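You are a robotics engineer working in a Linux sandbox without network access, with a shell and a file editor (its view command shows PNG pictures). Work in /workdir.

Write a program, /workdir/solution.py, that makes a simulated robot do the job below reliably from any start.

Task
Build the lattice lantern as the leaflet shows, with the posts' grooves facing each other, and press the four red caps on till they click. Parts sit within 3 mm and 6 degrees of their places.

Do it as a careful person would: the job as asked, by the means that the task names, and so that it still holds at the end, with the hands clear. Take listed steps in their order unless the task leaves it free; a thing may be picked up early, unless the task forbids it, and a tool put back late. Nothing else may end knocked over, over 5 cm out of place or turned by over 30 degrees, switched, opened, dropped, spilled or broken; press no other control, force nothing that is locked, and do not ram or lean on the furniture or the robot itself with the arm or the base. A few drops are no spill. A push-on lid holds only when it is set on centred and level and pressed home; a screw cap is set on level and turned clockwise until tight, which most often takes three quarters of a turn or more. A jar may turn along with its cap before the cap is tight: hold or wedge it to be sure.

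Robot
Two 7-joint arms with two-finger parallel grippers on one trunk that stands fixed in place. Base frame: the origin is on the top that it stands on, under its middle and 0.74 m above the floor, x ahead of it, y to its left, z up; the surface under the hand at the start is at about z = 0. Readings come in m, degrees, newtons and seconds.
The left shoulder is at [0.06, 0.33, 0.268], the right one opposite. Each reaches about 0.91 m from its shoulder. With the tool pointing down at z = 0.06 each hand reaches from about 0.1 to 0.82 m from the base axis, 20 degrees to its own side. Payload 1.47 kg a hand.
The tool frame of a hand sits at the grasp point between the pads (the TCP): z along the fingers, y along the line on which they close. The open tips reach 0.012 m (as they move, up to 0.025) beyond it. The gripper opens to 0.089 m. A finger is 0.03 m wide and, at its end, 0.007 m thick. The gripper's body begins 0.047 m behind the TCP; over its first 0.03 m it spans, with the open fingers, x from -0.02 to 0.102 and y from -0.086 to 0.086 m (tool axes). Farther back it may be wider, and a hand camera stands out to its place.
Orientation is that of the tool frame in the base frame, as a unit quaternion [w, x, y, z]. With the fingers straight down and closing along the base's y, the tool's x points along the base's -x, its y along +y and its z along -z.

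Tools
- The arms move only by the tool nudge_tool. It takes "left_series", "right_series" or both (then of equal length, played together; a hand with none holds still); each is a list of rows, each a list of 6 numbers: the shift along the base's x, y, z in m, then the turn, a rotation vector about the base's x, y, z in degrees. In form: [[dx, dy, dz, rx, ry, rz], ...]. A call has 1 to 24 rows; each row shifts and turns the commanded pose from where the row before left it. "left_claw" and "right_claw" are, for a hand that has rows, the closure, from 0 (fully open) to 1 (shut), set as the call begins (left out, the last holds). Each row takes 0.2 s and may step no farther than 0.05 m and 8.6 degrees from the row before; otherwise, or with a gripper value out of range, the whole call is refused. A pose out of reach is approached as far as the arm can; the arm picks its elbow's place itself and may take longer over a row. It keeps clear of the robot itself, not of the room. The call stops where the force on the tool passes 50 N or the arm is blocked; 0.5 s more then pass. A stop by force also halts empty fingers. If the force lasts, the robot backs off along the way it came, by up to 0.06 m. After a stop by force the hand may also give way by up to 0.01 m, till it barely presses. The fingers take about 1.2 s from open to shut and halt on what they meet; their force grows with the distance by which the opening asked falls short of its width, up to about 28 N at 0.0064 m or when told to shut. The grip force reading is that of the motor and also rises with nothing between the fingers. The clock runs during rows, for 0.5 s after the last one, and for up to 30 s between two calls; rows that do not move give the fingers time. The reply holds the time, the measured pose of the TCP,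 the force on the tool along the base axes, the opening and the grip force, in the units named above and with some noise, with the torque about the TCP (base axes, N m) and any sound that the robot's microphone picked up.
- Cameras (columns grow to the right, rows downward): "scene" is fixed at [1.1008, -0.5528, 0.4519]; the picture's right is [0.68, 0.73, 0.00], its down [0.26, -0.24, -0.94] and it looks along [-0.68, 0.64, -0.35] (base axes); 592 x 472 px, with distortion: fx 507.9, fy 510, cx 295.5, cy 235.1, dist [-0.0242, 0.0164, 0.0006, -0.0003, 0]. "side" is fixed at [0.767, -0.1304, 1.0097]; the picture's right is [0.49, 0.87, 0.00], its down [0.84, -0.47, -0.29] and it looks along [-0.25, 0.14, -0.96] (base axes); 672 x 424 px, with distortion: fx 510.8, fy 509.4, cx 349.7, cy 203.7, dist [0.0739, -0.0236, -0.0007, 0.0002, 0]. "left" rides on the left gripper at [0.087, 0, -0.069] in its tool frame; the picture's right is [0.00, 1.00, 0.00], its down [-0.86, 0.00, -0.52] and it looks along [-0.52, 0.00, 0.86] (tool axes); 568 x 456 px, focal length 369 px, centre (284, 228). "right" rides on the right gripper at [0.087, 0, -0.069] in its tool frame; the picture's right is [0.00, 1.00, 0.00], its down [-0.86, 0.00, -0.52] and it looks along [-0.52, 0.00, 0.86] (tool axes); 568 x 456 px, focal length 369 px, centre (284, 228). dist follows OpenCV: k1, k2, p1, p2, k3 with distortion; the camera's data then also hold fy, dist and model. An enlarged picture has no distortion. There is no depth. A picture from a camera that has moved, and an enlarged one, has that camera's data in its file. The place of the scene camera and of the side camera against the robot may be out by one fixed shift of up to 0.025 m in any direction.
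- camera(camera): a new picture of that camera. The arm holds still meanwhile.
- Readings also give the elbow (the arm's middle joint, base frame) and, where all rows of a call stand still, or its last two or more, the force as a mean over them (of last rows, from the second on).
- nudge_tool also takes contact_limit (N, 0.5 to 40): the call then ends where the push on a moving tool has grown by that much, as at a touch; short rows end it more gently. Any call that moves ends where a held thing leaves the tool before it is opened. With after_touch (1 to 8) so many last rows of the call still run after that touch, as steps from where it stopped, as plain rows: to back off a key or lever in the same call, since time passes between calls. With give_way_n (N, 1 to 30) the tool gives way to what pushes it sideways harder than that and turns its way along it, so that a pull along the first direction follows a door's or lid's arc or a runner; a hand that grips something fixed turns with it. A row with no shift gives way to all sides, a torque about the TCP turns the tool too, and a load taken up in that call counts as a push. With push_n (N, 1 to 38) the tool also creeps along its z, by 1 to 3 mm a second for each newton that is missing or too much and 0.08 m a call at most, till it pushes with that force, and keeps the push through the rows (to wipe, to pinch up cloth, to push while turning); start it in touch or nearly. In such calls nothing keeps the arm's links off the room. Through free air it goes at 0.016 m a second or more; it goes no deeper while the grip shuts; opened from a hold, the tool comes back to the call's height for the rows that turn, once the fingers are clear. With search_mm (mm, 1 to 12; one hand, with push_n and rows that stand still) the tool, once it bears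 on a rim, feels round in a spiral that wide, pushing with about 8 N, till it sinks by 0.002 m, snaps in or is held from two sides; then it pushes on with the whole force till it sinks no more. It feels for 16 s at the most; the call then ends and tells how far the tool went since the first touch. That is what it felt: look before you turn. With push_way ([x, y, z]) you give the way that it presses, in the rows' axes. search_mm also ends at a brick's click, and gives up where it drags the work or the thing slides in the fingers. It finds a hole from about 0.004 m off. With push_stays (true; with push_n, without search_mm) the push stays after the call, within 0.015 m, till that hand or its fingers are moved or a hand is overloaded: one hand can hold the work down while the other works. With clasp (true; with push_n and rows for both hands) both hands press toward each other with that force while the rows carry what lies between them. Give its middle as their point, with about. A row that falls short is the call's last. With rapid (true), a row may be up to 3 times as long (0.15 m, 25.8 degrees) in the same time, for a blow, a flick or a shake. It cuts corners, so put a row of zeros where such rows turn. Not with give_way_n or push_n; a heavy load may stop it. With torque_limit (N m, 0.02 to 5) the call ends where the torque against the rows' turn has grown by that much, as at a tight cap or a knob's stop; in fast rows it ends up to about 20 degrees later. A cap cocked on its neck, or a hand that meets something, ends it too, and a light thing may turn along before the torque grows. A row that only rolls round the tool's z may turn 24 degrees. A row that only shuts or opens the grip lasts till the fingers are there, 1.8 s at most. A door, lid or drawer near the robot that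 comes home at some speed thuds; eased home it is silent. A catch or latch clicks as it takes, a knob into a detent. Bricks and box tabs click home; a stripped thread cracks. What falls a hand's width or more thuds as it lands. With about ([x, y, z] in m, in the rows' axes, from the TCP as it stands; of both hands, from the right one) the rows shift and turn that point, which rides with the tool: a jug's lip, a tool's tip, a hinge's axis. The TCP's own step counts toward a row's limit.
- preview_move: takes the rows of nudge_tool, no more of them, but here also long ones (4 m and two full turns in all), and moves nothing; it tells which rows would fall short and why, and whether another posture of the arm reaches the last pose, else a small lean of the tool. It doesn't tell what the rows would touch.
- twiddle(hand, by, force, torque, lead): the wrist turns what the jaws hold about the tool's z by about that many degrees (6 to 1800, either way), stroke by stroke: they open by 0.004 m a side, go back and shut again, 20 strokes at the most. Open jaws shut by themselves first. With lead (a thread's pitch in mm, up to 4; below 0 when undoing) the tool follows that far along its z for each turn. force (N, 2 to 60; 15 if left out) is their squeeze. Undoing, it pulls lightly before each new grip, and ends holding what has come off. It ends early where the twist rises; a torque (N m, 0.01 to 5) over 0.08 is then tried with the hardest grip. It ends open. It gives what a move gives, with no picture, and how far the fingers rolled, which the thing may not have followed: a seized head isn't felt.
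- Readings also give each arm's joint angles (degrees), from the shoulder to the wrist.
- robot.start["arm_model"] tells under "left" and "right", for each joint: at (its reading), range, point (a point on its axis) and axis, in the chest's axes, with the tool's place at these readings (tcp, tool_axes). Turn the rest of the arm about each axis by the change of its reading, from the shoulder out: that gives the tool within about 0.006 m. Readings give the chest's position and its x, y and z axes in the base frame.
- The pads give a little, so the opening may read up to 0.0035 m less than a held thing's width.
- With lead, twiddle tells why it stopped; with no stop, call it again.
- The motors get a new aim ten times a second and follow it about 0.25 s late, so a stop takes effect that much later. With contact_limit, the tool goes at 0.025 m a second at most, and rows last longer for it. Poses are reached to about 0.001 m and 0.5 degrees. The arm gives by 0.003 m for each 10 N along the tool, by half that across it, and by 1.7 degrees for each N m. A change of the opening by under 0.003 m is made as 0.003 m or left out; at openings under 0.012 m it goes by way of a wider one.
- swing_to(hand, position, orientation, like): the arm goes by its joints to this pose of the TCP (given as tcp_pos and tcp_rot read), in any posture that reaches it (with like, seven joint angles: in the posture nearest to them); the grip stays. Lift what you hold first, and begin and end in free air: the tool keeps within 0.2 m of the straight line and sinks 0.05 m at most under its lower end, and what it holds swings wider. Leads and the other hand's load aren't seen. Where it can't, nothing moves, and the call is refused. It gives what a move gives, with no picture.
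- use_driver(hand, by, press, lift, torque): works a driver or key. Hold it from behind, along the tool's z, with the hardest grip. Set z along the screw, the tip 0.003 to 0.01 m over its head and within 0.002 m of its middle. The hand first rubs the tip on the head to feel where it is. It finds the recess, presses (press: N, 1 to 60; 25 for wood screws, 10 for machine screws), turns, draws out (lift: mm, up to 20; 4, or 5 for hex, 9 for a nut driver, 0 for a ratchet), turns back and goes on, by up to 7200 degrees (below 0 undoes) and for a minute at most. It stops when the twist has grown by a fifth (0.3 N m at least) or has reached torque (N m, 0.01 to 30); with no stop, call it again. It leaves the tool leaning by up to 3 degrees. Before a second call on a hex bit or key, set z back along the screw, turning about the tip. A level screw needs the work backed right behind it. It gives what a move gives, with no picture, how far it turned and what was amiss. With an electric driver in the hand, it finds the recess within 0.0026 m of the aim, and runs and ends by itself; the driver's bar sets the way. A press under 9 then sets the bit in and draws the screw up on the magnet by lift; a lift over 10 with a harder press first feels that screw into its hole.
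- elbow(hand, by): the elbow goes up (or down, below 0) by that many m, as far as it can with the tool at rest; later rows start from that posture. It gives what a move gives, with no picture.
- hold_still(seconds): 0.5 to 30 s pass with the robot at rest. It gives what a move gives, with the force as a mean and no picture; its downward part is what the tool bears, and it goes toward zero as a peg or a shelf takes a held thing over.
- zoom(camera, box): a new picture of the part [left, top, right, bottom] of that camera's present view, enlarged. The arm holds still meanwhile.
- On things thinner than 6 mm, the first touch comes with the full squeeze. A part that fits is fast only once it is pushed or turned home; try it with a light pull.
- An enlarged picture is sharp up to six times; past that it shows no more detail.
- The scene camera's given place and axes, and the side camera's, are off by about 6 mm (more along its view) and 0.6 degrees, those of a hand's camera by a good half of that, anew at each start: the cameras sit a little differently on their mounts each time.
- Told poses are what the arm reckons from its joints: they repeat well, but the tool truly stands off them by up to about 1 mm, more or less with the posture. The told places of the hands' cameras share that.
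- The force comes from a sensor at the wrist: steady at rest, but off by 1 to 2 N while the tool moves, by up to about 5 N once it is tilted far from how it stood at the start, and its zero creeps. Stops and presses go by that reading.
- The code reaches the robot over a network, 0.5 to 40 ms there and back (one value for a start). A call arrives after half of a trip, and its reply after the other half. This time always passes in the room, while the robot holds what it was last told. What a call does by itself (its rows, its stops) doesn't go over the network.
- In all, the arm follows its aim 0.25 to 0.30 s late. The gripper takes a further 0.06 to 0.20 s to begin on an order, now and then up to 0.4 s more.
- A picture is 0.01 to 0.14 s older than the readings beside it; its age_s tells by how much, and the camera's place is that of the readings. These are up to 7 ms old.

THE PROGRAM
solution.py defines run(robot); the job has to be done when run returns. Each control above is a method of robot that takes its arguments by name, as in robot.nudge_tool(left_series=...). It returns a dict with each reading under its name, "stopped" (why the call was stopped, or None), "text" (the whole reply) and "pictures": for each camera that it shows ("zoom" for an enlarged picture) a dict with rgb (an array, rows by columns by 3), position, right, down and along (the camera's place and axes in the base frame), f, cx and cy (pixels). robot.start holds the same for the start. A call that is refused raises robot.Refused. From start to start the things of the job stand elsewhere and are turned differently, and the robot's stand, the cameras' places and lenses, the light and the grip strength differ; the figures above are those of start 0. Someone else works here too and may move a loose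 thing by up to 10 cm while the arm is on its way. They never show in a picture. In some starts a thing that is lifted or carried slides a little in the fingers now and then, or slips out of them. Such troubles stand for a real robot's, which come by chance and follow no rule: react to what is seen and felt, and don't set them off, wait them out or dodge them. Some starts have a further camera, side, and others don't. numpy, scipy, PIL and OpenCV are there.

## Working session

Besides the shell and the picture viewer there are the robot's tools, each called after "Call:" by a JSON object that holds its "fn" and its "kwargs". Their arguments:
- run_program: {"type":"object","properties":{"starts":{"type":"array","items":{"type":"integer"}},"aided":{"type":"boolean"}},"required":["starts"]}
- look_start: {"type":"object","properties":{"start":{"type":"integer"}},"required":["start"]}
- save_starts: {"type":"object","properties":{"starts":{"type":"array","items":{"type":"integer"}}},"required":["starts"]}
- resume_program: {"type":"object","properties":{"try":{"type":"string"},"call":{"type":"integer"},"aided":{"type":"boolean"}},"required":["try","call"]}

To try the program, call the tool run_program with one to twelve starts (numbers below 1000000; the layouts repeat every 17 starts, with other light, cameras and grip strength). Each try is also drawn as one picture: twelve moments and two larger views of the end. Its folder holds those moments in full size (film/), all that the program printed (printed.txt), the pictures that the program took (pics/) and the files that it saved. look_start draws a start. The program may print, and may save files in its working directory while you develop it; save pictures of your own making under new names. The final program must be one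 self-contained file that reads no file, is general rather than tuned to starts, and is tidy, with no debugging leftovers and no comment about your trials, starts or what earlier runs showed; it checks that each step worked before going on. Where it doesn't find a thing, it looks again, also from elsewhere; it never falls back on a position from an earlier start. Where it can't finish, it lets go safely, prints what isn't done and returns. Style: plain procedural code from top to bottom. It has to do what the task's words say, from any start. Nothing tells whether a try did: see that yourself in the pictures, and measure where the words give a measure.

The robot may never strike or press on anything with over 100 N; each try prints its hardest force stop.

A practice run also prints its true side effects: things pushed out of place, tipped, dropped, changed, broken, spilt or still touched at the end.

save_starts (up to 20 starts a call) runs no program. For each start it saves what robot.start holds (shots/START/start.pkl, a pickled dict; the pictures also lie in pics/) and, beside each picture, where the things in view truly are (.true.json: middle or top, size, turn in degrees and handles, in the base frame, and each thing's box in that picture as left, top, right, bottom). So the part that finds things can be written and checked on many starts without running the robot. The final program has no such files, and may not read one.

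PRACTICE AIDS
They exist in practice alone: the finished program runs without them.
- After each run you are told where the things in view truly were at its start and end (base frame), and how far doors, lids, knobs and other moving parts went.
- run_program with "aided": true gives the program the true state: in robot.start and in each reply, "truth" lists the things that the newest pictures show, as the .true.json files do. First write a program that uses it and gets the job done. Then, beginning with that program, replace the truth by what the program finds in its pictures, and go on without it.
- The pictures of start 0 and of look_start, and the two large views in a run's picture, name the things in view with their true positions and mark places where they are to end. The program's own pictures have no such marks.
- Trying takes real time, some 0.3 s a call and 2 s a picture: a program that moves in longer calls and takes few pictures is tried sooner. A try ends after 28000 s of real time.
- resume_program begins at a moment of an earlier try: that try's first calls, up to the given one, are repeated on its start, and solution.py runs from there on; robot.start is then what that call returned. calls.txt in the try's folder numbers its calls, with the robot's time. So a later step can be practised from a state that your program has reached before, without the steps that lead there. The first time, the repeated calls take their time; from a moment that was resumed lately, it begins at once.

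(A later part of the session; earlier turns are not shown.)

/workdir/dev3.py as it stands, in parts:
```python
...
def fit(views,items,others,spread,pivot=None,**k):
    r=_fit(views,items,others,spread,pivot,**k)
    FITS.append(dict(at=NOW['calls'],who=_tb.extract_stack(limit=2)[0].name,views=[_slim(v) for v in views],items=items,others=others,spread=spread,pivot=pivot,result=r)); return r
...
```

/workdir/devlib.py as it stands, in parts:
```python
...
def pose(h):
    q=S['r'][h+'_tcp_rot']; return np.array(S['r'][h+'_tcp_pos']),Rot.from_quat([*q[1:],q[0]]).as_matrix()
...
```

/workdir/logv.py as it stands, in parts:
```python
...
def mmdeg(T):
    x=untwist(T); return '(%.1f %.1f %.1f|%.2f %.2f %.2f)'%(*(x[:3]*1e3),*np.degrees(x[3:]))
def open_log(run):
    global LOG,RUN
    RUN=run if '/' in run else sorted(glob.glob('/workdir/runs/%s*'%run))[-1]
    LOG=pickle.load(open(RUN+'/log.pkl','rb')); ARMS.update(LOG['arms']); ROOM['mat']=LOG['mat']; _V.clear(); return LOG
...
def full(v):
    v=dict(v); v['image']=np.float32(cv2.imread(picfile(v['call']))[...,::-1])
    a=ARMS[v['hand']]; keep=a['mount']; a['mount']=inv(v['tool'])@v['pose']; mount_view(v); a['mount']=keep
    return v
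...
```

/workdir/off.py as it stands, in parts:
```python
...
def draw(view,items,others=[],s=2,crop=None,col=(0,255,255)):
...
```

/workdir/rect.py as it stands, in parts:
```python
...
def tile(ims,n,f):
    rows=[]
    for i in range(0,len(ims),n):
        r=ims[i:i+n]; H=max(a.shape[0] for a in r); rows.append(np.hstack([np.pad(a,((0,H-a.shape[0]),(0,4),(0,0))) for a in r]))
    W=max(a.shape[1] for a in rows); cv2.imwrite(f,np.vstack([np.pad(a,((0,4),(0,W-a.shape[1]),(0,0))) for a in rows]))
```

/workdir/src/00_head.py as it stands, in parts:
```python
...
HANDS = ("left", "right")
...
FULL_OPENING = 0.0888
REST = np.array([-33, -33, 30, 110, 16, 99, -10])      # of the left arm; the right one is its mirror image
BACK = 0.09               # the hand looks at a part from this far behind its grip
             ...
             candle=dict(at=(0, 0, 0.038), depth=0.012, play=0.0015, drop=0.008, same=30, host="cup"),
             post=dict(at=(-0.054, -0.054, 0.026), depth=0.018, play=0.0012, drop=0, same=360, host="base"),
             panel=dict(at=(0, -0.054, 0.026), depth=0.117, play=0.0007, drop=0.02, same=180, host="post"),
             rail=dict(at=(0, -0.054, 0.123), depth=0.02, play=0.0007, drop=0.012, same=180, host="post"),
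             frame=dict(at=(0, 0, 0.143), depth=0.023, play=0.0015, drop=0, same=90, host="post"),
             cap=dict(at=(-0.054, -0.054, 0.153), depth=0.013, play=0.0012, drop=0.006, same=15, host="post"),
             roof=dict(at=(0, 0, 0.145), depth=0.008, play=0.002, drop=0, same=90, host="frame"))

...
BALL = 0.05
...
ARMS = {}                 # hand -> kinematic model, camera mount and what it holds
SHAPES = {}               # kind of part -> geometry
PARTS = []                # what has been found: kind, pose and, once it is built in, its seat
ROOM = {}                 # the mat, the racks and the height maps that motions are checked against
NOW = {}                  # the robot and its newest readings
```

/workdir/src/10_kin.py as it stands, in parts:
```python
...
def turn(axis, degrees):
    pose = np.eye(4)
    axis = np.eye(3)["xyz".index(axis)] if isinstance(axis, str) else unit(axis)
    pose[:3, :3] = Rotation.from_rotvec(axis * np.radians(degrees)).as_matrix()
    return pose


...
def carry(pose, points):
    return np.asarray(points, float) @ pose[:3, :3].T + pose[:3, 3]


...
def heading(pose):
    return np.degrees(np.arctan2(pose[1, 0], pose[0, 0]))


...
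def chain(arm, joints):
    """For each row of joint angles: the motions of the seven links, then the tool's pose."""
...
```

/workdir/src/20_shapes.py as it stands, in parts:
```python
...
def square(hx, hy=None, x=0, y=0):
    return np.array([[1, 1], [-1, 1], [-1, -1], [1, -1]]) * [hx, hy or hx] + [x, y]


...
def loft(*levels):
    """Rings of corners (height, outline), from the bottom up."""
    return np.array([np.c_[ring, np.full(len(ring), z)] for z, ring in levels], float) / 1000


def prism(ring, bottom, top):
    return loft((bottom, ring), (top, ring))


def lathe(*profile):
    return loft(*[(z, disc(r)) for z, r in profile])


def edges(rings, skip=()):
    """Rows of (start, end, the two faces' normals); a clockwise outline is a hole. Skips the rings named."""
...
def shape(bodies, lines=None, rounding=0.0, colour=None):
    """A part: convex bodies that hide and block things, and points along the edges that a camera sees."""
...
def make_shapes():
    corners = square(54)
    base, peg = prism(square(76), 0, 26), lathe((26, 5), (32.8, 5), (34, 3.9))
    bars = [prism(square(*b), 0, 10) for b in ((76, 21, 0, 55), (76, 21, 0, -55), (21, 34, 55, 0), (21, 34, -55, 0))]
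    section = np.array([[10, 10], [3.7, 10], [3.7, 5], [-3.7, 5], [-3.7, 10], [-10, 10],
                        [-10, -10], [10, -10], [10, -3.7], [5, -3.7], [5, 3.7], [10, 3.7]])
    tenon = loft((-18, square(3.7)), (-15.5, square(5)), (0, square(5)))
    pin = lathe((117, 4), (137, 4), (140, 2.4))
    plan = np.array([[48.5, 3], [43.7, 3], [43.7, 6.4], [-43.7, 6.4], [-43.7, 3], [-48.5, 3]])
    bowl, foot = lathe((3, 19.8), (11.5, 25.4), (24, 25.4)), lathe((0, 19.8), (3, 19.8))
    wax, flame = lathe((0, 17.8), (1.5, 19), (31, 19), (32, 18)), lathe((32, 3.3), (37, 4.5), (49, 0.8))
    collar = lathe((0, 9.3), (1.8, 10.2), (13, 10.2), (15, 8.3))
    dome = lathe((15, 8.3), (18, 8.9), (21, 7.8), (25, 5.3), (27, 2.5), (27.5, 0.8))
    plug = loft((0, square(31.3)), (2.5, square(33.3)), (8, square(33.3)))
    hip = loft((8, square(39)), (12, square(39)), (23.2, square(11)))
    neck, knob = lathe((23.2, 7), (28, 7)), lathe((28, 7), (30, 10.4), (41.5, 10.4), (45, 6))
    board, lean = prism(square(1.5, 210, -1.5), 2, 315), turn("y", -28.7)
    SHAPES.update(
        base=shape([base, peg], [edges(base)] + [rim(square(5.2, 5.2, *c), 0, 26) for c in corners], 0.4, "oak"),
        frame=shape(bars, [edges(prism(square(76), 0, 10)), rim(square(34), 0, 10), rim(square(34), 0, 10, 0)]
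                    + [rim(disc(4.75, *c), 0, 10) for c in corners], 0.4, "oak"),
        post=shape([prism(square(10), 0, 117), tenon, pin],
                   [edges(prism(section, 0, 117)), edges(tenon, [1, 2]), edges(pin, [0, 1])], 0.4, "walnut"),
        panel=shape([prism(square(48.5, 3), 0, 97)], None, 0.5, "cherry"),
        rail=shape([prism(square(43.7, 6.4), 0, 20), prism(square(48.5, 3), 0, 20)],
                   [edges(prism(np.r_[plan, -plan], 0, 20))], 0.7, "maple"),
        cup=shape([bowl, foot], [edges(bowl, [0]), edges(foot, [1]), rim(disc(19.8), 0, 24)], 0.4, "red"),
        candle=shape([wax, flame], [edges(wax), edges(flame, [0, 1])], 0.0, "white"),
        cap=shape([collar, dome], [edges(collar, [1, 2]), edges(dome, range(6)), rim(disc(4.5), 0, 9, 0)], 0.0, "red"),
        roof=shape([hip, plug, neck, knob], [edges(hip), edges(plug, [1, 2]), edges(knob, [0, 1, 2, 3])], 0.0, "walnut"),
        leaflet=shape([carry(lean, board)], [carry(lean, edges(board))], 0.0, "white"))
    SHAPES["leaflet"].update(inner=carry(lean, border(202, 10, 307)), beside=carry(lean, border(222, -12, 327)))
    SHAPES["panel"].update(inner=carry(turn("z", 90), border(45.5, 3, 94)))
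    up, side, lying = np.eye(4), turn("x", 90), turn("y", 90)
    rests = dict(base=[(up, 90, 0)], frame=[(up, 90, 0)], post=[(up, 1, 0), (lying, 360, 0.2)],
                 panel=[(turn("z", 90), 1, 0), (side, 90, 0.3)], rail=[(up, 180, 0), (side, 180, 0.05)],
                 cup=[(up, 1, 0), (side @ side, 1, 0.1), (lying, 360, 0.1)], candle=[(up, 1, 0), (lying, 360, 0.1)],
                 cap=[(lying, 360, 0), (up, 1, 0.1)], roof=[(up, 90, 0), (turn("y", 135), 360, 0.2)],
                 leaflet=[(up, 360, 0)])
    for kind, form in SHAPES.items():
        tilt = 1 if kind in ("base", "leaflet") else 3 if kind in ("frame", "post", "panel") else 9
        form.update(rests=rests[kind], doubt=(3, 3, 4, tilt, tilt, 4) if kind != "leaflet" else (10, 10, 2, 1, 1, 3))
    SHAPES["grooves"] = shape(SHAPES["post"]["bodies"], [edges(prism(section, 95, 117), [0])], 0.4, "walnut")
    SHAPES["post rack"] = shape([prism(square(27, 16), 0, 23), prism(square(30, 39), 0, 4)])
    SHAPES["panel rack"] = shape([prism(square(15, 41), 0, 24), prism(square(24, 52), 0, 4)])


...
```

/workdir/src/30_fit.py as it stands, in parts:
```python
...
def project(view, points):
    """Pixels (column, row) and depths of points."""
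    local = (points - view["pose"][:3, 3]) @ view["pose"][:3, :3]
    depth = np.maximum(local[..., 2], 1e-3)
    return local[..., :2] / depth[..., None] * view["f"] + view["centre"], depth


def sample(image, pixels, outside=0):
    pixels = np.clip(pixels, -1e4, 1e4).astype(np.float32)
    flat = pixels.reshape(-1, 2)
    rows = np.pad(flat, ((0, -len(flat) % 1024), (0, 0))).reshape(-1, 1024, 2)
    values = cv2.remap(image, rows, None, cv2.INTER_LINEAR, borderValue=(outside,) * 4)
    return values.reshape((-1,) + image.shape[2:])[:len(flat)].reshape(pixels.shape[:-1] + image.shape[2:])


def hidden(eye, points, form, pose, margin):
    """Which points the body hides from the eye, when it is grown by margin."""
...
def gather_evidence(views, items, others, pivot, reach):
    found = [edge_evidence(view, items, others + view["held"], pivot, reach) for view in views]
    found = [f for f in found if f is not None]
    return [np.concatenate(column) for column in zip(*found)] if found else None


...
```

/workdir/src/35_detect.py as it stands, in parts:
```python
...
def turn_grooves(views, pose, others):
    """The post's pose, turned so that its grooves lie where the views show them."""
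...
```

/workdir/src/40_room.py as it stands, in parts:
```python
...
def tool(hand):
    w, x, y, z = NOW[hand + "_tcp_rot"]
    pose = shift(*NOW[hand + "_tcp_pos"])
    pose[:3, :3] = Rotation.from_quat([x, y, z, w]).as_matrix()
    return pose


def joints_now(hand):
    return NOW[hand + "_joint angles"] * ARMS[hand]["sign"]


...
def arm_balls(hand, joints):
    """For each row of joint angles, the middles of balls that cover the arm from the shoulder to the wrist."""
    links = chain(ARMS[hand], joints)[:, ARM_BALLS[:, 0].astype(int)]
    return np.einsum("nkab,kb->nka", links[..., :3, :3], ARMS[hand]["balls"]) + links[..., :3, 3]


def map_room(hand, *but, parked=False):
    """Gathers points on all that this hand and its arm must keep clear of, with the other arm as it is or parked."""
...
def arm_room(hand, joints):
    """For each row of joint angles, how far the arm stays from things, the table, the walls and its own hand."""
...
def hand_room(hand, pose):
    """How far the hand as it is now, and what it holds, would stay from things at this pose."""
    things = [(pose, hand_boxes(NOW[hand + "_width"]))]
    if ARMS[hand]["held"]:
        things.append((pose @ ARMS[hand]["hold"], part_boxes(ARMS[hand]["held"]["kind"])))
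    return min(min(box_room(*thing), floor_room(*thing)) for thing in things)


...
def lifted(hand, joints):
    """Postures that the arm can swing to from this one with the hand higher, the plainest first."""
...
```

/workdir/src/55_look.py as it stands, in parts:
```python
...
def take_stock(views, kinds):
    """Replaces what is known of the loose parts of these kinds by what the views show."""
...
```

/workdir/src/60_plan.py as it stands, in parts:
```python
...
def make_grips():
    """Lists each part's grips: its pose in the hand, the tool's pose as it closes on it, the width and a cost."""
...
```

```bash
cd /workdir && cut -c1-230 runs/012_start1/dbg.txt | grep -v -e stock -e checkpoint
```

```text
[29 34s]    grooves [48. 52. 46. 41.]
[29 34s]    grooves [36. 42. 38. 33.]
[29 34s]    grooves [33. 41. 37. 27.]
[29 34s]    grooves [37. 48. 43. 33.]
[47 61s] calibrated right 6 6 0.5331 (4.0 4.6 1.8|0.31 -0.25 -0.08) part (409.6 -163.0 12.4|-0.01 0.17 0.17)
[66 84s] calibrated left 6 6 0.6562 (1.1 5.6 -2.9|-0.01 -0.12 0.15) part (424.8 19.9 12.5|-0.02 0.07 0.08)
[66 84s]    grooves [49. 53. 47. 40.]
[66 84s]    grooves [39. 46. 39. 36.]
[66 84s]    grooves [41. 52. 46. 34.]
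[66 84s]    grooves [40. 50. 45. 36.]
[66 84s] FETCH cup right seat 0 cost 0.2398 hold (0.0 0.0 28.8|-173.87 -46.59 0.00) open 0.0748
[74 114s]    scores cup [(1.94, 0), (1.95, 0), (1.27, 0.1), (1.12, 0.1)]
[74 114s] measured cup (622.6 -313.8 12.1|-0.61 0.25 -0.00) -> (622.9 -313.8 12.8|0.78 -0.77 -2.76)  vs truth [-0.3, 0.0, 0.8] yaw -37.8
[79 119s] last look 0.3763 0.9631
[82 124s] gripped 0.0508 off [-0.3 -0.7 -1.2 -0.  -0.1  0.3] [0.3, -0.1, 0.1]
[84 127s] DELIVER cup seat 0 rise 0.0 q [ 44.  15.   0. 118.   0.  47. 134.]
[92 136s] lantern ('(0.6 -0.1 -0.4|-0.02 -0.00 0.17)', 0.99) ('(0.6 -0.1 -0.4|-0.02 -0.00 0.17)', 0.99)
[92 136s] seat cup sights [0. 0. 0. 0. 0. 0. 0.] moved [0. 0. 0.] 0.0 base  vs truth [0.0, 0.1, 0.5] yaw 0.1
[95 138s] hold cup ('(-1.1 -0.0 1.4|-0.33 -0.19 -0.09)', 0.82) ('(-1.1 -0.0 1.4|-0.35 -0.22 -1.79)', 0.81)  vs truth [0.5, -0.3, 1.1] yaw -34.9 vs truth [0.6, 0.8, -0.2] yaw -34.8
[101 145s] feel (0, 0) off [-0.1 -0.6  0.   0.1  0.  -0.1] sunk 5.6994 force [-0.1  0.2 -0.2] [ 2.  5. -1.]
[103 148s] push 5 short 1.187 force [-1.  -0.6  3.5]
[113 157s] seated cup [-0.   0.5 -0.6] 0.4915 [0.94, 0.93]  vs truth [0.0, 0.5, -0.1] yaw -34.9
[113 157s] FETCH candle left seat 0 cost 0.5503 hold (0.0 -0.0 39.3|173.87 -46.59 -0.00) open 0.062
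[121 172s]    scores candle [(1.71, 0), (1.7, 0), (0.94, 0.1)]
[121 172s] measured candle (579.6 142.4 11.5|-1.35 -2.04 0.02) -> (578.7 143.2 12.0|0.20 0.57 1.89)  vs truth [-0.0, 0.2, -0.5] yaw 10.9
[126 176s] last look 0.9412 0.8196
[129 182s] gripped 0.0376 off [ 0.1  0.5 -0.2  0.2 -0.   0. ] [0.3, -0.2, -0.1]
[131 185s] DELIVER candle seat 0 rise 0.002 q [-40.   8.   0. 122.   0.  50. -71.]
[139 192s] lantern ('(-0.1 -0.3 0.9|-0.00 -0.00 0.18)', 0.95) ('(-0.3 -0.5 0.7|-0.00 -0.00 -0.62)', 0.95)
[139 192s]   host cup (-0.0 0.1 -0.0|-0.60 -0.12 0.72) 0.8834 total (-0.2 0.5 -0.6|-0.39 -0.57 -0.32)  vs truth [-0.1, 0.2, 0.8] yaw -34.0
[139 192s] seat candle sights [13.5 13.5 13.2 14.  14.1 12.9 13.3] moved [-0.2  0.5 -0.6] -0.3239 base  vs truth [-0.1, -0.2, 1.3] yaw 0.3
[142 194s] hold candle ('(-1.6 0.1 1.9|0.74 1.63 -0.18)', 0.8) ('(-2.4 -0.1 1.9|0.14 4.26 -0.22)', 0.86)  vs truth [-0.5, 0.1, 0.2] yaw 9.0 vs truth [-1.8, -0.7, -1.6] yaw 9.2
[148 202s] feel (0, 0) off [-0.3  0.1 -0.6 -0.3 -0.2 -0.1] sunk 6.6143 force [-0.2 -0.2  0.1] [2. 6. 1.]
[150 205s] push 5 short 0.1368 force [-0.1 -0.2  0.4]
[160 214s] seated candle [-0.2  0.  -0.9] 1.3729 [0.9, 0.91]  vs truth [-0.2, -0.3, -1.1] yaw 7.7
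[160 214s] FETCH post right seat 0 cost 0.1675 hold (0.0 -0.0 111.0|127.28 -127.28 -0.00) open 0.044
[168 226s]    scores post [(1.87, 0), (1.67, 0), (0.21, 0.2), (1.1, 0.2)]
[168 226s]    grooves [57. 47. 38. 45.]
[168 226s] measured post (492.1 -305.2 35.7|-0.05 -0.02 89.36) -> (491.7 -304.7 37.2|-0.07 -0.12 90.01)  vs truth [-0.4, 0.3, 2.2] yaw 0.0
[173 230s] last look 0.486 0.9154
[176 235s] gripped 0.0201 off [-0.4  0.2 -0.5 -0.2 -0.4 -0.3] [0.4, -0.1, -0.2]
[178 240s] DELIVER post seat 0 rise 0.0 q [ 43.  -6.   0. 127.   0.  59. 133.]
[186 248s] lantern ('(-0.2 0.4 -0.8|-0.01 0.01 -0.13)', 0.9) ('(-0.2 0.4 -0.8|-0.01 0.01 -0.13)', 0.9)
[186 248s] seat post sights [10.9 10.9 11.  10.1 10.4  9.5  9.7] moved [0. 0. 0.] 0.0 base  vs truth [-0.2, 0.2, 0.5] yaw 0.2
[189 250s] hold post ('(0.6 0.0 -0.4|-0.07 0.10 -0.42)', 0.93) ('(0.8 0.0 -0.6|-0.09 0.02 -0.71)', 0.93)  vs truth [-0.2, 0.1, 2.8] yaw 0.3 vs truth [-0.3, -0.6, 3.2] yaw 0.7
[195 258s] feel (0, 0) off [-0.4  0.2  0.4 -0.1  0.3  0.1] sunk 6.3305 force [-0.2 -0.2  0. ] [4. 7. 0.]
[198 261s] push 5 short 3.0917 force [0.1 0.2 0.6]
[200 264s] push 15 short 2.7974 force [-0.7  0.2  5.9]
[210 273s] seated post [-0.   0.1  0.9] 0.3481 [0.91, 0.91]  vs truth [-0.0, 0.0, 2.3] yaw 0.0
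[210 273s] FETCH post right seat 2 cost 0.2975 hold (0.0 0.0 111.0|180.00 -0.00 -0.00) open 0.044
[217 285s]    scores post [(1.83, 0), (1.75, 0), (0.43, 0.2), (0.45, 0.2), (0.51, 0.2), (0.44, 0.2)]
[217 285s]    grooves [62. 61. 49. 54.]
[217 285s] measured post (546.0 -304.8 36.2|-0.16 0.06 90.65) -> (545.5 -304.9 37.5|0.23 0.06 89.94)  vs truth [-0.3, -0.1, 2.5] yaw -0.1
[222 290s] last look 0.3191 0.9048
[225 294s] gripped 0.0201 off [-0.2  0.3 -1.  -0.3 -0.2 -0.1] [0.4, 0.1, -0.4]
[227 300s] DELIVER post seat 2 rise 0.0 q [  44.   22.    0.   91.    0.   67. -136.]
[235 306s] lantern ('(0.4 -0.7 0.1|0.00 0.02 0.06)', 0.84) ('(0.4 -0.7 0.0|0.00 0.02 0.06)', 0.84)
[235 306s] seat post sights [8.7 8.7 8.5 8.8 9.1 8.2 8.5] moved [0. 0. 0.] 0.0 base  vs truth [0.2, -0.5, 0.6] yaw 0.2
[238 308s] hold post ('(-0.7 -0.2 1.2|-0.32 0.13 0.11)', 0.94) ('(-1.1 -0.2 1.5|-0.33 0.28 0.37)', 0.86)  vs truth [-0.1, -0.6, 3.1] yaw 0.1 vs truth [0.5, -0.5, 1.9] yaw 0.0
[244 316s] feel (0, 0) off [-0.3  0.1  0.   0.2 -0.2 -0. ] sunk 7.0252 force [-0.2 -0.4 -0.3] [-6. 15. -2.]
[247 319s] push 5 short 1.9829 force [0.9 0.5 3.3]
[257 328s] seated post [-0.2  0.1  0.6] 0.5162 [0.93, 0.93]  vs truth [-0.1, -0.3, 2.3] yaw 0.6
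[257 328s] FETCH post right seat 1 cost 0.3422 hold (25.9 -0.0 107.6|119.27 -119.27 -15.70) open 0.044
[264 337s]    scores post [(1.75, 0), (1.46, 0), (0.98, 0.2), (0.63, 0.2), (0.12, 0.2)]
[264 337s]    grooves [59. 50. 40. 48.]
[264 337s] measured post (437.9 -305.3 36.2|-0.01 -0.09 89.35) -> (438.3 -304.6 37.8|-0.08 -0.27 89.66)  vs truth [0.1, 0.3, 2.8] yaw -0.3
[269 342s] last look 0.4787 0.9205
[272 346s] gripped 0.0201 off [-0.8  0.   0.3 -0.1 -0.   0. ] [0.3, 0.1, -0.1]
[274 352s] DELIVER post seat 1 rise 0.0 q [31. 20.  0. 93.  8. 80. 29.]
[282 357s] lantern ('(-0.4 0.8 0.2|0.01 -0.00 -0.07)', 0.91) ('(-0.4 0.8 0.2|0.01 -0.00 -0.08)', 0.91)
[282 357s] seat post sights [11.7 11.7 12.  10.7 11.  10.  10.2] moved [0. 0. 0.] 0.0 base  vs truth [-0.3, 0.3, 0.8] yaw 0.2
[285 359s] hold post ('(-0.9 0.1 0.1|-0.17 0.40 -0.25)', 0.94) ('(-1.1 0.1 0.3|-0.25 0.51 -0.47)', 0.94)  vs truth [0.4, 0.3, 2.1] yaw 0.3 vs truth [-0.2, 0.2, 2.2] yaw 0.6
[291 367s] feel (0, 0) off [ 0.5 -0.4 -0.2  0.   0.1 -0.2] sunk 6.6767 force [-0.2 -0.1  0.2] [-3.  6. -1.]
[294 370s] push 5 short 2.4703 force [-0.2 -1.1  4.3]
[304 379s] seated post [-0.4  0.3  0.6] 0.4499 [0.95, 0.95]  vs truth [-0.5, 0.5, 2.1] yaw 0.2
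[304 379s] FETCH post right seat 3 cost 0.5164 hold (25.9 -0.0 107.6|119.27 -119.27 -15.70) open 0.044
[311 385s]    scores post [(1.73, 0), (1.58, 0), (0.57, 0.2), (0.49, 0.2), (0.32, 0.2)]
[311 385s]    grooves [65. 56. 44. 52.]
[311 385s] measured post (383.7 -305.4 36.2|0.03 -0.04 88.95) -> (383.9 -304.7 37.0|-0.23 -0.37 89.87)  vs truth [-0.5, 0.3, 1.9] yaw -0.1
[316 390s] last look 0.1667 0.9261
[319 395s] gripped 0.0201 off [ 0.2  0.7  0.2 -0.1  0.1 -0.1] [0.7, 0.1, -0.2]
[321 400s] DELIVER post seat 3 rise 0.0 q [  57.    3.    0.  120.  -16.   50. -113.]
[330 409s] lantern ('(0.1 -0.6 -0.4|-0.01 0.01 0.06)', 0.88) ('(0.1 -0.6 -0.4|-0.01 0.01 0.06)', 0.88)
[330 409s] seat post sights [11.7 11.7 12.  10.8 10.9  9.9 10.1] moved [0. 0. 0.] 0.0 base  vs truth [-0.1, -0.3, 0.3] yaw 0.2
[333 411s] hold post ('(0.3 -0.1 -0.9|0.11 0.29 0.26)', 0.88) ('(0.4 -0.1 -1.0|0.17 0.22 0.34)', 0.92)  vs truth [1.3, -0.4, 1.5] yaw 0.1 vs truth [0.5, -0.5, 2.2] yaw -0.2
[339 419s] feel (0, 0) off [-0.3 -0.2 -0.4  0.1 -0.  -0.1] sunk 6.827 force [ 0.6 -0.6 -1.1] [-14.   0.  -1.]
[342 422s] push 5 short 2.2076 force [-0.7 -1.   3.5]
[352 431s] seated post [-0.2  0.6  0.7] 0.6234 [0.91, 0.93]  vs truth [-0.4, -0.1, 2.2] yaw 0.5
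[352 431s] FETCH panel left seat 2 cost 0.4199 hold (0.0 0.0 99.6|180.00 -0.00 -0.00) open 0.03
[360 444s]    scores panel [(1.62, 0), (1.62, 0), (1.21, 0), (1.14, 0), (0.91, 0)]
[360 444s] measured panel (491.9 325.1 16.9|-0.02 -0.24 89.94) -> (492.2 325.2 16.3|0.11 -0.58 90.04)  vs truth [-0.1, -0.2, 0.8] yaw 0.0
[365 449s] last look 0.5609 0.8921
[368 454s] gripped 0.0059 off [-0.5  0.7  0.3  0.  -0.1 -0.1] [0.3, -0.4, -0.1]
[370 458s] DELIVER panel seat 2 rise 0.0 q [-35.  -6.   0. 113.   0.  74. -35.]
[378 464s] lantern ('(0.4 0.1 0.7|0.00 -0.01 -0.17)', 0.92) ('(0.4 0.1 0.8|0.00 -0.01 -0.17)', 0.93)
[378 464s]   host post (-0.4 0.2 0.3|-0.02 -0.29 -0.40) 0.9289 total (-0.3 0.5 1.0|-0.21 -0.06 0.02)  vs truth [0.1, -0.1, 3.1] yaw 0.1
[378 464s]   host post (-0.6 -0.3 0.3|-0.05 -0.54 0.68) 0.9361 total (-0.2 0.5 0.9|-0.22 -0.02 0.97)  vs truth [0.1, -0.2, 3.2] yaw 1.0
[378 464s] seat panel sights [12.1 12.5  8.1 11.   7.5  7.7] moved [-0.3  0.5  1. ] 0.0002 base  vs truth [0.3, -0.2, 1.1] yaw 0.0
[381 467s] hold panel ('(-0.0 -0.1 -0.4|0.07 -0.02 0.00)', 0.95) ('(0.1 -0.1 -2.2|0.14 -1.42 0.01)', 0.95)  vs truth [-0.7, -0.2, 0.3] yaw -0.2 vs truth [-0.7, -0.0, 0.7] yaw -0.2
[387 474s] feel (0, 0) off [ 0.3 -0.6 -0.3 -0.3  0.2  0.4] sunk 0.6269 force [0.2 0.3 0.4] [ 3. 12.  1.]
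[394 482s] feel (0, 1) off [ 0.5  0.6  0.2 -0.3  0.2 -0.2] sunk 6.8064 force [ 0.  -0.4  0.1] [5. 5. 0.]
[400 492s] push 5 short 0.3855 force [-0.2 -0.3  1.6]
[410 501s] seated panel [-0.8  1.1 -1.5] 0.3514 [0.97, 0.97]  vs truth [-0.5, -0.2, 0.2] yaw 0.3
[410 501s] FETCH panel left seat 0 cost 0.727 hold (0.0 0.0 99.6|180.00 -0.00 -0.00) open 0.03
[417 509s]    scores panel [(1.65, 0), (1.65, 0), (1.16, 0)]
[417 509s] measured panel (442.0 325.8 16.0|1.14 0.33 90.19) -> (443.9 325.0 16.1|0.12 -0.39 90.04)  vs truth [-0.2, -0.3, 0.6] yaw 0.0
[422 514s] last look 0.3985 0.9458
[425 519s] gripped 0.0059 off [-0.3  0.2  0.5  0.2  0.2 -0.1] [0.2, -0.3, 0.1]
[427 523s] DELIVER panel seat 0 rise 0.0 q [-45.   7.   0.  97.   0.  76. -45.]
[435 529s] lantern ('(-0.0 0.2 -0.5|0.00 -0.00 0.16)', 0.91) ('(-0.0 0.3 -0.5|0.00 -0.00 0.16)', 0.92)
[435 529s]   host post (-0.9 -0.1 -0.4|0.14 0.03 -0.00) 0.8942 total (-0.9 0.3 0.5|-0.17 0.06 -0.16)  vs truth [-0.5, -0.1, 2.0] yaw 0.0
[435 529s]   host post (0.2 0.2 -0.1|-0.16 0.32 0.27) 0.9558 total (-0.7 0.5 0.5|-0.19 -0.12 0.33)  vs truth [-0.1, 0.4, 1.9] yaw 0.5
[435 529s] seat panel sights [12.7 13.1  8.2 11.6  7.5  7.7] moved [-0.8  0.4  0.5] 0.081 base  vs truth [0.2, 0.1, 0.6] yaw 0.2
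[438 531s] hold panel ('(0.4 0.0 -0.5|0.03 -0.06 -0.22)', 0.95) ('(0.8 0.2 -3.1|0.07 -1.58 -0.35)', 0.92)  vs truth [-0.8, 0.2, 0.0] yaw -0.4 vs truth [-0.4, 0.2, 0.5] yaw -0.2
[444 539s] feel (0, 0) off [ 0.3 -0.2 -0.5 -0.1  0.1 -0. ] sunk 7.0249 force [ 0.3 -0.4 -0.3] [8. 6. 1.]
[450 549s] push 5 short 0.8763 force [-0.5 -0.2  2.6]
[460 558s] seated panel [-0.  -0.2 -0.4] 0.2439 [0.93, 0.93]  vs truth [0.5, -0.2, 0.6] yaw 0.2
[460 558s] FETCH panel right seat 1 cost 1.0476 hold (-22.3 0.0 96.6|-178.46 0.00 -23.49) open 0.03
[468 568s]    scores panel [(1.65, 0), (1.64, 0), (1.03, 0), (0.98, 0), (0.74, 0)]
[468 568s] measured panel (346.2 325.5 16.3|1.05 0.49 90.11) -> (347.7 325.0 15.9|0.29 -0.18 90.11)  vs truth [-0.2, -0.3, 0.4] yaw 0.1
[473 573s] last look 0.3266 0.9783
[476 578s] gripped 0.0059 off [ 0.   0.2  0.   0.3 -0.   0.1] [0.4, 0.4, -0.2]
[478 583s] DELIVER panel seat 1 rise 0.0 q [ 45.  24.   0.  73. -10.  93. 135.]
[478 583s] SETBACK no clear way was found
[479 586s] DELIVER panel seat 1 rise 0.0 q [ 35.   6.   0. 102.  14.  64. -61.]
[479 586s] SETBACK no clear way was found
[480 588s] DELIVER panel seat 1 rise 0.0 q [ 45.  24.   0.  73. -10.  93. 135.]
[480 588s] SETBACK no clear way was found
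[481 591s] DELIVER panel seat 1 rise 0.0 q [ 35.   6.   0. 102.  14.  64. -61.]
[481 591s] SETBACK no clear way was found
[482 593s] DELIVER panel seat 1 rise 0.0 q [ 45.  24.   0.  73. -10.  93. 135.]
[482 593s] SETBACK no clear way was found
[483 596s] DELIVER panel seat 1 rise 0.0 q [ 35.   6.   0. 102.  14.  64. -61.]
[483 596s] SETBACK no clear way was found
```

View /workdir/runs/012_start1/film.png

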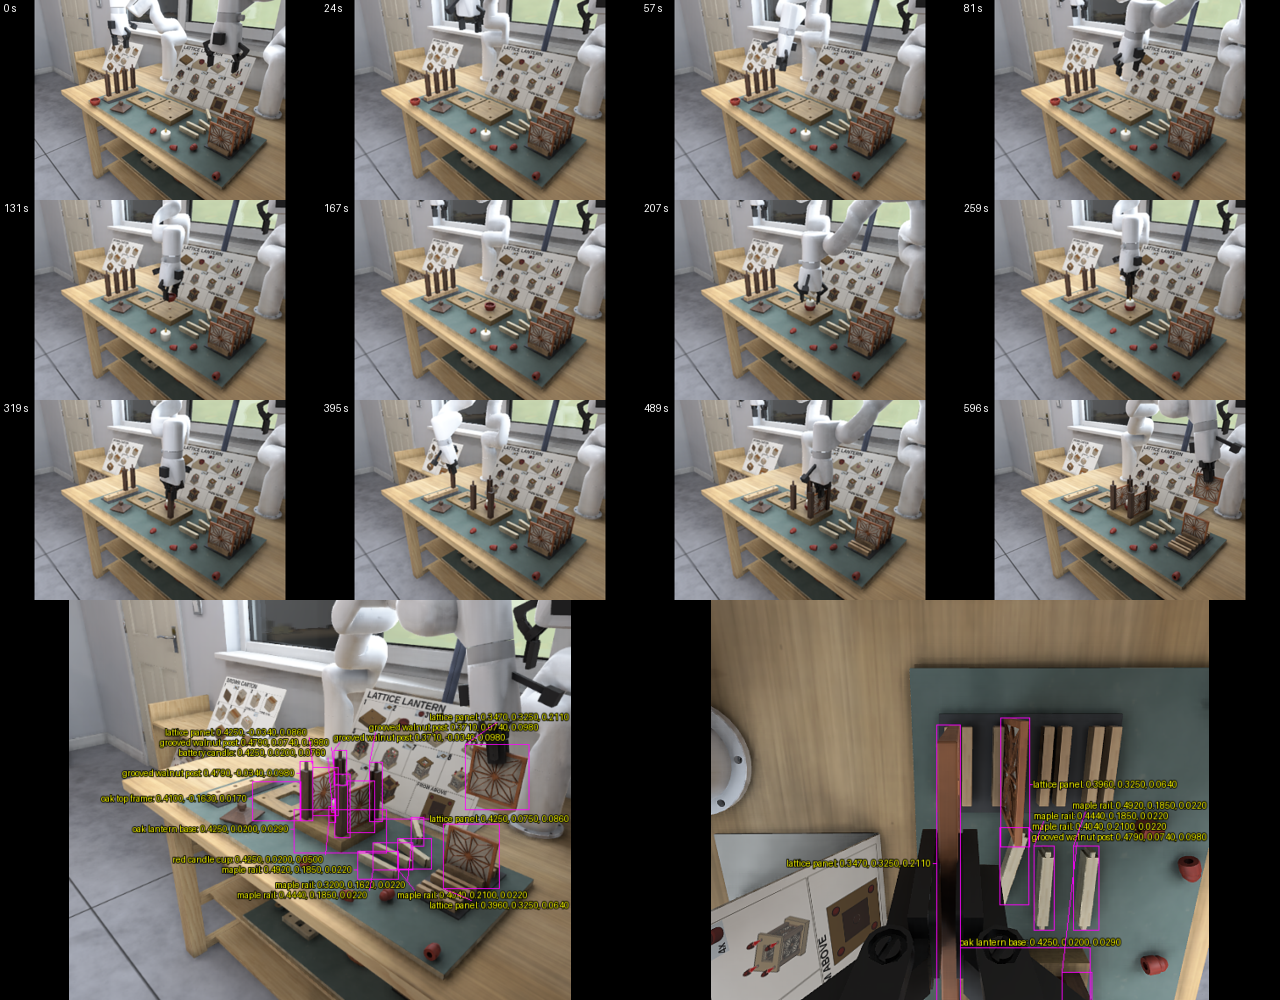

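```bash
cd /workdir && cat >> logv.py <<'E'
def fits_at(n,who=None): return [f for f in LOG['fits'] if f['at']==n and (who is None or f['who']==who)]
def show(f,s=1,crop=None,moved=True):
    items=[(k,(f['result'][0] if moved else np.eye(4))@p) for k,p in f['items']]
    return [draw(full(v),items,f['others']+v['held'],s=s,crop=crop) for v in f['views']]
def restore(n):
    import copy
    P,A,R=copy.deepcopy(LOG['snaps'][n]); PARTS[:]=P; ARMS.update(A); ROOM.update(R)
    for c in LOG['calls']:
        if c[0]<=n: NOW.update(c[3])
    if 'grips' not in SHAPES['cup']: make_grips()
def versus(*a): return ''
E
cat > /tmp/t28.py <<'E'
exec(open('/workdir/logv.py').read())
open_log('012_start1'); restore(478)
h='right'; map_room(h); q=joints_now(h); print(q, arm_room(h,q[None]), hand_room(h,tool(h)), len(lifted(h,q)))
b=arm_balls(h,q)[0]; d,i=ROOM['tree'].query(b); print((d-BALL).round(3)); print(ROOM['cloud'][i[d.argmin()]], b[d.argmin()])
print([ (p['kind'],mmdeg(p['pose'])) for p in PARTS if p['kind']=='leaflet'])
ims=show(fits_at(217)[0],1)+show(fits_at(142)[0],1)+show(fits_at(257)[0],1)+show(fits_at(381)[0],1)
tile(ims,3,'v/a.png')
E
python /tmp/t28.py
```

```text
[ 63.6  40.    1.1  58.8   6.4  67.6 -27.5] [0.02] 0.011002369047717935 1
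[0.11 0.08 0.07 0.07 0.09 0.11 0.14 0.04 0.13 0.05 0.1  0.13 0.17 0.1  0.1  0.06 0.02]
[0.38 0.32 0.47] [0.35 0.26 0.48]
[('leaflet', '(260.1 33.5 3.7|0.01 -0.84 0.39)')]
```

View /workdir/v/a.png

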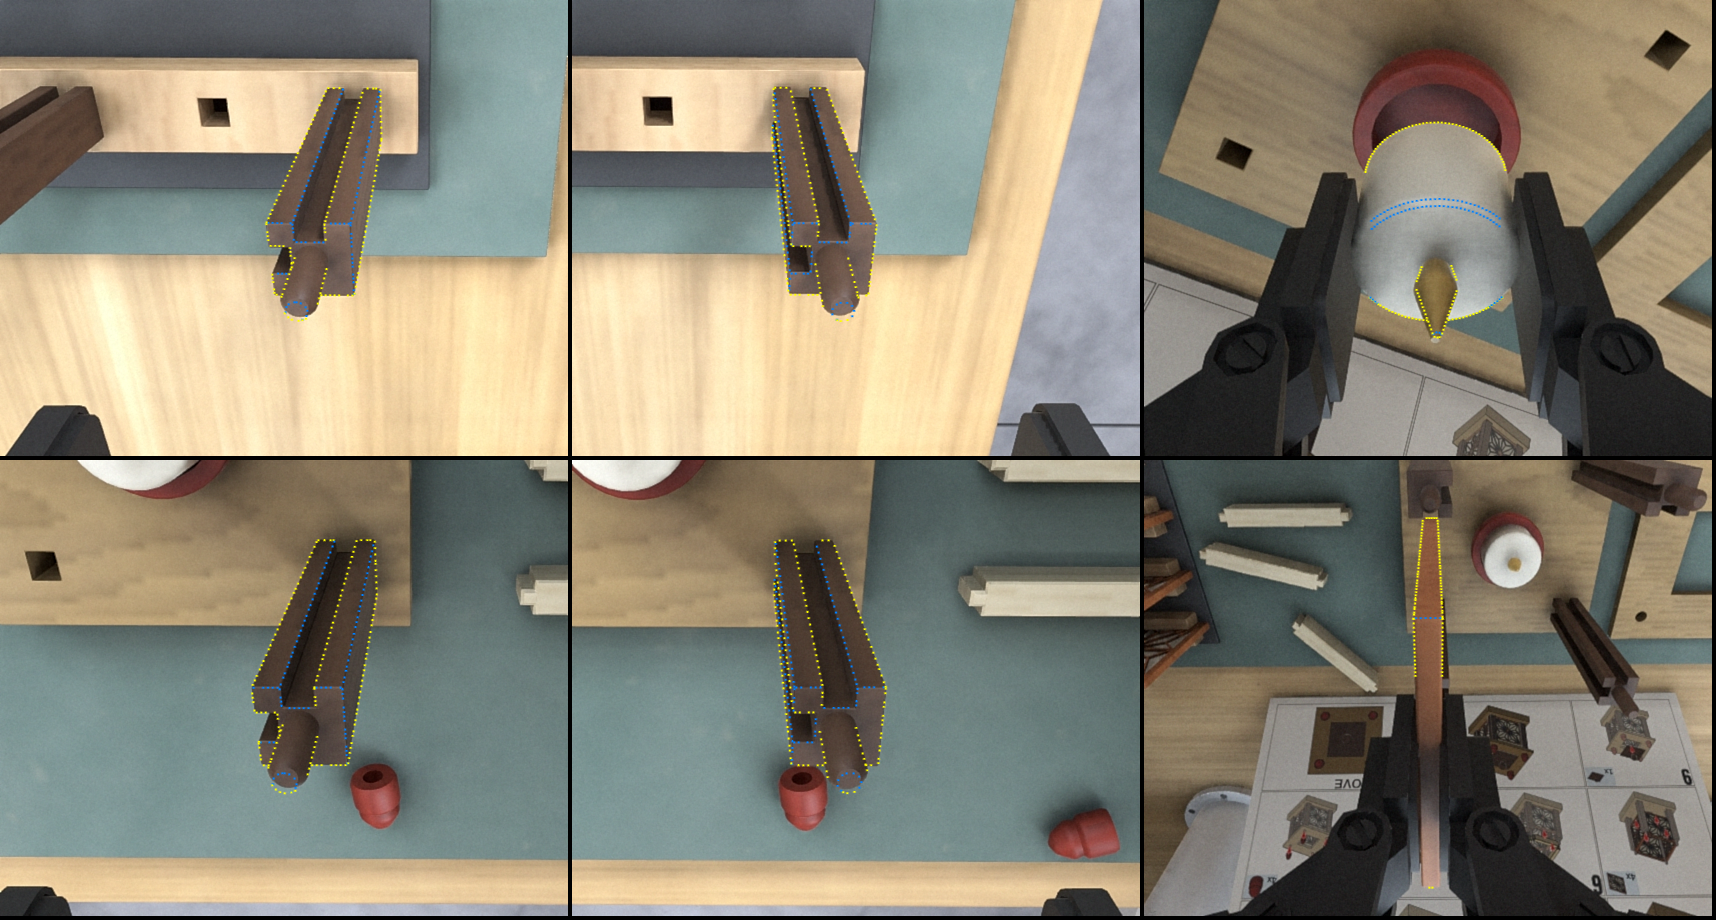

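```bash
cd /workdir && cat > /tmp/t29.py <<'E'
exec(open('/workdir/logv.py').read())
open_log('012_start1'); restore(478)
A=ARMS['left']
for r in ([-33,-33,30,110,16,99,-10],[-33,-33,30,85,16,99,-10],[-33,-33,30,70,16,110,-10],[-30,-35,30,80,16,70,-10],[-30,-40,30,75,16,90,-10]):
    r=np.array(r,float); T=chain(A,r)[0,7]; b=arm_balls('left',r)[0]
    print(r,T[:3,3],T[:3,2],'minx',b[:,0].min().round(2),'maxy',b[:,1].max().round(2),'wrist',b[13])
# post pin/length residuals
R=[]
for f in LOG['fits']:
    if f['who']=='seated' or f['who']=='<listcomp>':
        if f['items'][0][0]=='post' and len(f['items'])==1: print(f['at'],f['who'],mmdeg(f['result'][0]@f['items'][0][1]))
def notch(views,pose):
    out=[]
    for yaw in (0,90,180,270):
        P=carry(pose@turn('z',yaw),[[[x,y+d,.117] for x in (.0068,.0083) for d in (-.0012,.0012)] for y in (-.007,0,.007)])
        ds=[]
        for v in views:
            eye=v['pose'][:3,3]; px=project(v,P)[0]
            if hidden(eye,P.reshape(-1,3)+.0005*pose[:3,2],SHAPES['post'],pose,0.0003).any() or sample(v['clear'],px).min()<.99: continue
            c=np.log(sample(v['image'],px).mean(1)+4); ds.append(norm(c[1]-(c[0]+c[2])/2)-norm(c[0]-c[2])/2)
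        out.append(np.mean(ds) if ds else np.nan)
    return np.array(out)
seen=set()
for f in LOG['fits']:
    if f['items'][0][0]=='post' and len(f['items'])==1 and len(f['views'])==2 and f['result'][1]>.8 and f['at'] not in seen:
        seen.add(f['at']); V=[full(v) for v in f['views']]; p=f['result'][0]@f['items'][0][1]
        print(f['at'],notch(V,p),end=' '); turn_grooves(V,p,f['others'])
E
python /tmp/t29.py
```

```text
[-33. -33.  30. 110.  16.  99. -10.] [0.38 0.41 0.42] [-0.  0. -1.] minx -0.04 maxy 0.47 wrist [0.3  0.46 0.67]
[-33. -33.  30.  85.  16.  99. -10.] [0.39 0.45 0.59] [ 0.41 -0.03 -0.91] minx -0.04 maxy 0.51 wrist [0.22 0.51 0.78]
[-33. -33.  30.  70.  16. 110. -10.] [0.33 0.48 0.65] [ 0.46 -0.04 -0.89] minx -0.04 maxy 0.53 wrist [0.14 0.53 0.83]
[-30. -35.  30.  80.  16.  70. -10.] [0.42 0.5  0.75] [ 0.86  0.05 -0.51] minx -0.05 maxy 0.53 wrist [0.17 0.53 0.8 ]
[-30. -40.  30.  75.  16.  90. -10.] [0.34 0.52 0.71] [ 0.75 -0.01 -0.66] minx -0.06 maxy 0.56 wrist [0.1  0.56 0.81]
210 seated (370.9 -34.2 39.3|-0.18 0.09 0.02)
210 seated (370.9 -34.2 39.3|-0.17 0.09 0.01)
257 seated (478.5 73.6 39.3|-0.48 -0.07 -179.35)
257 seated (478.5 73.6 39.3|-0.48 -0.07 -179.35)
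304 seated (478.9 -33.4 39.1|-0.21 -0.39 90.22)
304 seated (478.9 -33.4 39.1|-0.20 -0.39 90.22)
352 seated (370.1 73.9 39.0|-0.30 0.28 -89.36)
352 seated (370.0 73.9 39.2|-0.49 0.45 -89.49)
168 [ 1.46   nan -0.03  0.15]    grooves [57. 47. 38. 45.]
210 [ 1.52   nan  0.   -0.1 ]    grooves [60. 51. 39. 46.]
217 [0.74 1.71  nan 0.07]    grooves [62. 61. 49. 54.]
257 [0.85 1.22  nan 0.05]    grooves [61. 59. 49. 53.]
264 [ 1.54   nan -0.01  0.24]    grooves [59. 50. 40. 48.]
304 [ 1.77   nan -0.02  0.76]    grooves [57. 48. 40. 47.]
311 [ 1.63   nan -0.03  0.12]    grooves [65. 56. 44. 52.]
352 [ 0.71   nan -0.    0.03]    grooves [60. 51. 40. 47.]
378 [  nan  0.43  0.18 -0.11]    grooves [53. 43. 36. 46.]
435 [1.93 2.21  nan 0.  ]    grooves [60. 60. 44. 48.]
```

```bash
cd /workdir && python - <<'E'
p='src/20_shapes.py'; s=open(p).read()
s=s.replace('''    SHAPES["grooves"] = shape(SHAPES["post"]["bodies"], [edges(prism(section, 95, 117), [0])], 0.4, "walnut")''','''    SHAPES["groove"] = shape(SHAPES["post"]["bodies"], [edges(prism(section, 0, 118), [0])[[8, 9, 10, 20, 23]]], 0.4, "walnut")''')
s=s.replace('lathe((117, 4), (137, 4), (140, 2.4))','lathe((118, 4), (136.5, 4), (139, 2.4))').replace('0, 117)','0, 118)')
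s=s.replace('loft((-18, square(3.7)), (-15.5, square(5))','loft((-19, square(3.7)), (-16.5, square(5))')
s=s.replace('lathe((0, 17.8), (1.5, 19), (31, 19), (32, 18))','lathe((0, 17.8), (1.5, 19), (29, 19), (30.7, 18.4), (31.7, 17.2), (32, 16))')
s=s.replace('[edges(wax), edges(flame','[edges(wax, [3, 4, 5]), edges(flame')
open(p,'w').write(s)
p='src/00_head.py'; s=open(p).read()
s=s.replace('[-33, -33, 30, 110, 16, 99, -10]','[-33, -33, 30, 80, 16, 105, -10]')
s=s.replace('depth=0.018','depth=0.019').replace('depth=0.117','depth=0.118').replace('0.123), depth=0.02,','0.123), depth=0.021,').replace('(0, 0, 0.143), depth=0.023','(0, 0, 0.144), depth=0.021').replace('0.153), depth=0.013','0.154), depth=0.011').replace('(0, 0, 0.145)','(0, 0, 0.146)')
open(p,'w').write(s)
E
cat > /tmp/t30.py <<'E'
exec(open('/workdir/logv.py').read())
open_log('012_start1'); restore(478)
def per(views,pose,others):
    out=[]
    for yaw in (0,90,180,270):
        e=gather_evidence(views,[("groove",pose@turn('z',yaw))],others,pose,4)
        if e is None: out.append((0,0)); continue
        _,st,off,_,pix=e; s=(st*(np.abs(off)<np.maximum(.0005/pix,1)[:,None])).max(1); out.append((len(s),round(float(s.mean()),2)))
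    return out
seen=set()
for f in LOG['fits']:
    if f['items'][0][0]=='post' and len(f['items'])==1 and len(f['views'])==2 and f['result'][1]>.8 and f['at'] not in seen:
        seen.add(f['at']); V=[full(v) for v in f['views']]; p=f['result'][0]@f['items'][0][1]
        m,s,_=fit(V,[('post',p)],f['others'],(2,2,2,1,1,2)); p=m@p
        print(f['at'],mmdeg(p),round(s,2),per(V,p,f['others']))
for f in fits_at(142)+fits_at(121)[:1]+fits_at(160)[:1]:
    V=[full(v) for v in f['views']]; m,s,_=fit(V,f['items'],f['others'],f['spread'],f['pivot']); print(mmdeg(m@f['items'][0][1]),s,'was',mmdeg(f['result'][0]@f['items'][0][1]),f['result'][1])
for r in ('011_start0','011_start7','011_start10','012_start1'):
    open_log(r); V=[full(v) for v in LOG['survey']]; PARTS[:]=[]; ROOM['unknown up to']=0
    for h in HANDS: ARMS[h].update(held=None)
    turn_grooves=lambda v,p,o:(print(r,round(heading(p)),per(v,p,o)),p)[1]
    dbg=lambda *a:0
    take_stock(V,('frame','base','post'))
E
python /tmp/t30.py
```

```text
168 (491.5 -304.7 36.5|0.09 -0.03 90.02) 0.98 [(131, 0.5), (12, 0.5), (136, 0.17), (223, 0.09)]
210 (370.9 -34.0 38.5|-0.09 0.08 0.01) 0.94 [(142, 0.56), (12, 0.8), (146, 0.17), (245, 0.09)]
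217 (545.5 -305.1 36.7|0.15 0.13 89.98) 0.96 [(224, 0.53), (132, 0.57), (12, 0.09), (133, 0.16)]
257 (478.6 73.6 38.4|-0.40 -0.10 -179.32) 0.96 [(242, 0.51), (141, 0.54), (12, 0.13), (144, 0.15)]
264 (438.0 -304.6 36.9|0.11 -0.08 89.62) 0.94 [(158, 0.44), (9, 0.44), (158, 0.14), (281, 0.08)]
304 (478.6 -33.4 38.3|-0.00 -0.19 90.21) 0.97 [(169, 0.56), (9, 0.45), (169, 0.13), (301, 0.1)]
311 (383.6 -304.6 36.1|-0.03 -0.19 89.86) 0.92 [(157, 0.45), (9, 0.59), (158, 0.13), (280, 0.1)]
352 (370.4 73.9 38.3|-0.26 0.21 -89.46) 0.96 [(170, 0.55), (10, 0.57), (169, 0.1), (300, 0.11)]
378 (479.2 73.9 39.8|0.04 -0.10 -179.83) 0.94 [(21, 0.65), (56, 0.49), (83, 0.11), (53, 0.13)]
435 (370.7 -34.1 37.4|-0.02 -0.18 0.10) 0.94 [(165, 0.55), (90, 0.42), (0, 0), (45, 0.08)]
(425.8 20.6 83.7|0.51 -0.89 60.24) 0.93 was (424.6 20.1 80.9|1.10 -1.92 60.17) 0.7985611510791367
(425.5 20.5 82.5|0.49 -2.46 60.86) 0.9405940594059405 was (425.1 20.2 80.9|0.47 -4.68 60.18) 0.8561151079136691
(579.1 143.0 13.5|-0.02 0.12 2.12) 0.9772727272727273 was (578.7 143.2 12.0|0.20 0.57 1.89) 0.8930635838150289
(425.0 19.8 51.8|-0.02 -0.49 60.41) 0.9299363057324841 was (425.2 20.0 50.4|0.05 -1.35 59.90) 0.9049586776859504
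011_start0 0 [(16, 0.14), (89, 0.56), (93, 0.64), (21, 0.1)]
011_start0 -1 [(115, 0.25), (121, 0.54), (19, 0.6), (20, 0.1)]
011_start0 -1 [(161, 0.09), (140, 0.5), (20, 0.53), (34, 0.3)]
011_start0 -1 [(151, 0.13), (96, 0.51), (11, 0.42), (49, 0.52)]
011_start7 1 [(16, 0.11), (88, 0.48), (91, 0.52), (19, 0.28)]
011_start7 -1 [(104, 0.24), (123, 0.44), (16, 0.25), (18, 0.25)]
011_start7 -1 [(150, 0.05), (138, 0.45), (15, 0.47), (23, 0.38)]
011_start7 0 [(142, 0.08), (95, 0.38), (10, 0.45), (47, 0.5)]
011_start10 1 [(19, 0.21), (85, 0.57), (37, 0.53), (16, 0.19)]
011_start10 -1 [(128, 0.13), (130, 0.54), (16, 0.61), (22, 0.36)]
011_start10 -1 [(128, 0.17), (97, 0.58), (9, 0.42), (49, 0.55)]
011_start10 -1 [(152, 0.1), (114, 0.52), (16, 0.59), (38, 0.45)]
012_start1 1 [(17, 0.15), (98, 0.52), (104, 0.55), (22, 0.08)]
012_start1 -1 [(112, 0.26), (132, 0.49), (36, 0.41), (19, 0.12)]
012_start1 -1 [(150, 0.08), (125, 0.51), (24, 0.5), (31, 0.31)]
012_start1 -1 [(126, 0.11), (88, 0.49), (11, 0.56), (46, 0.5)]
```

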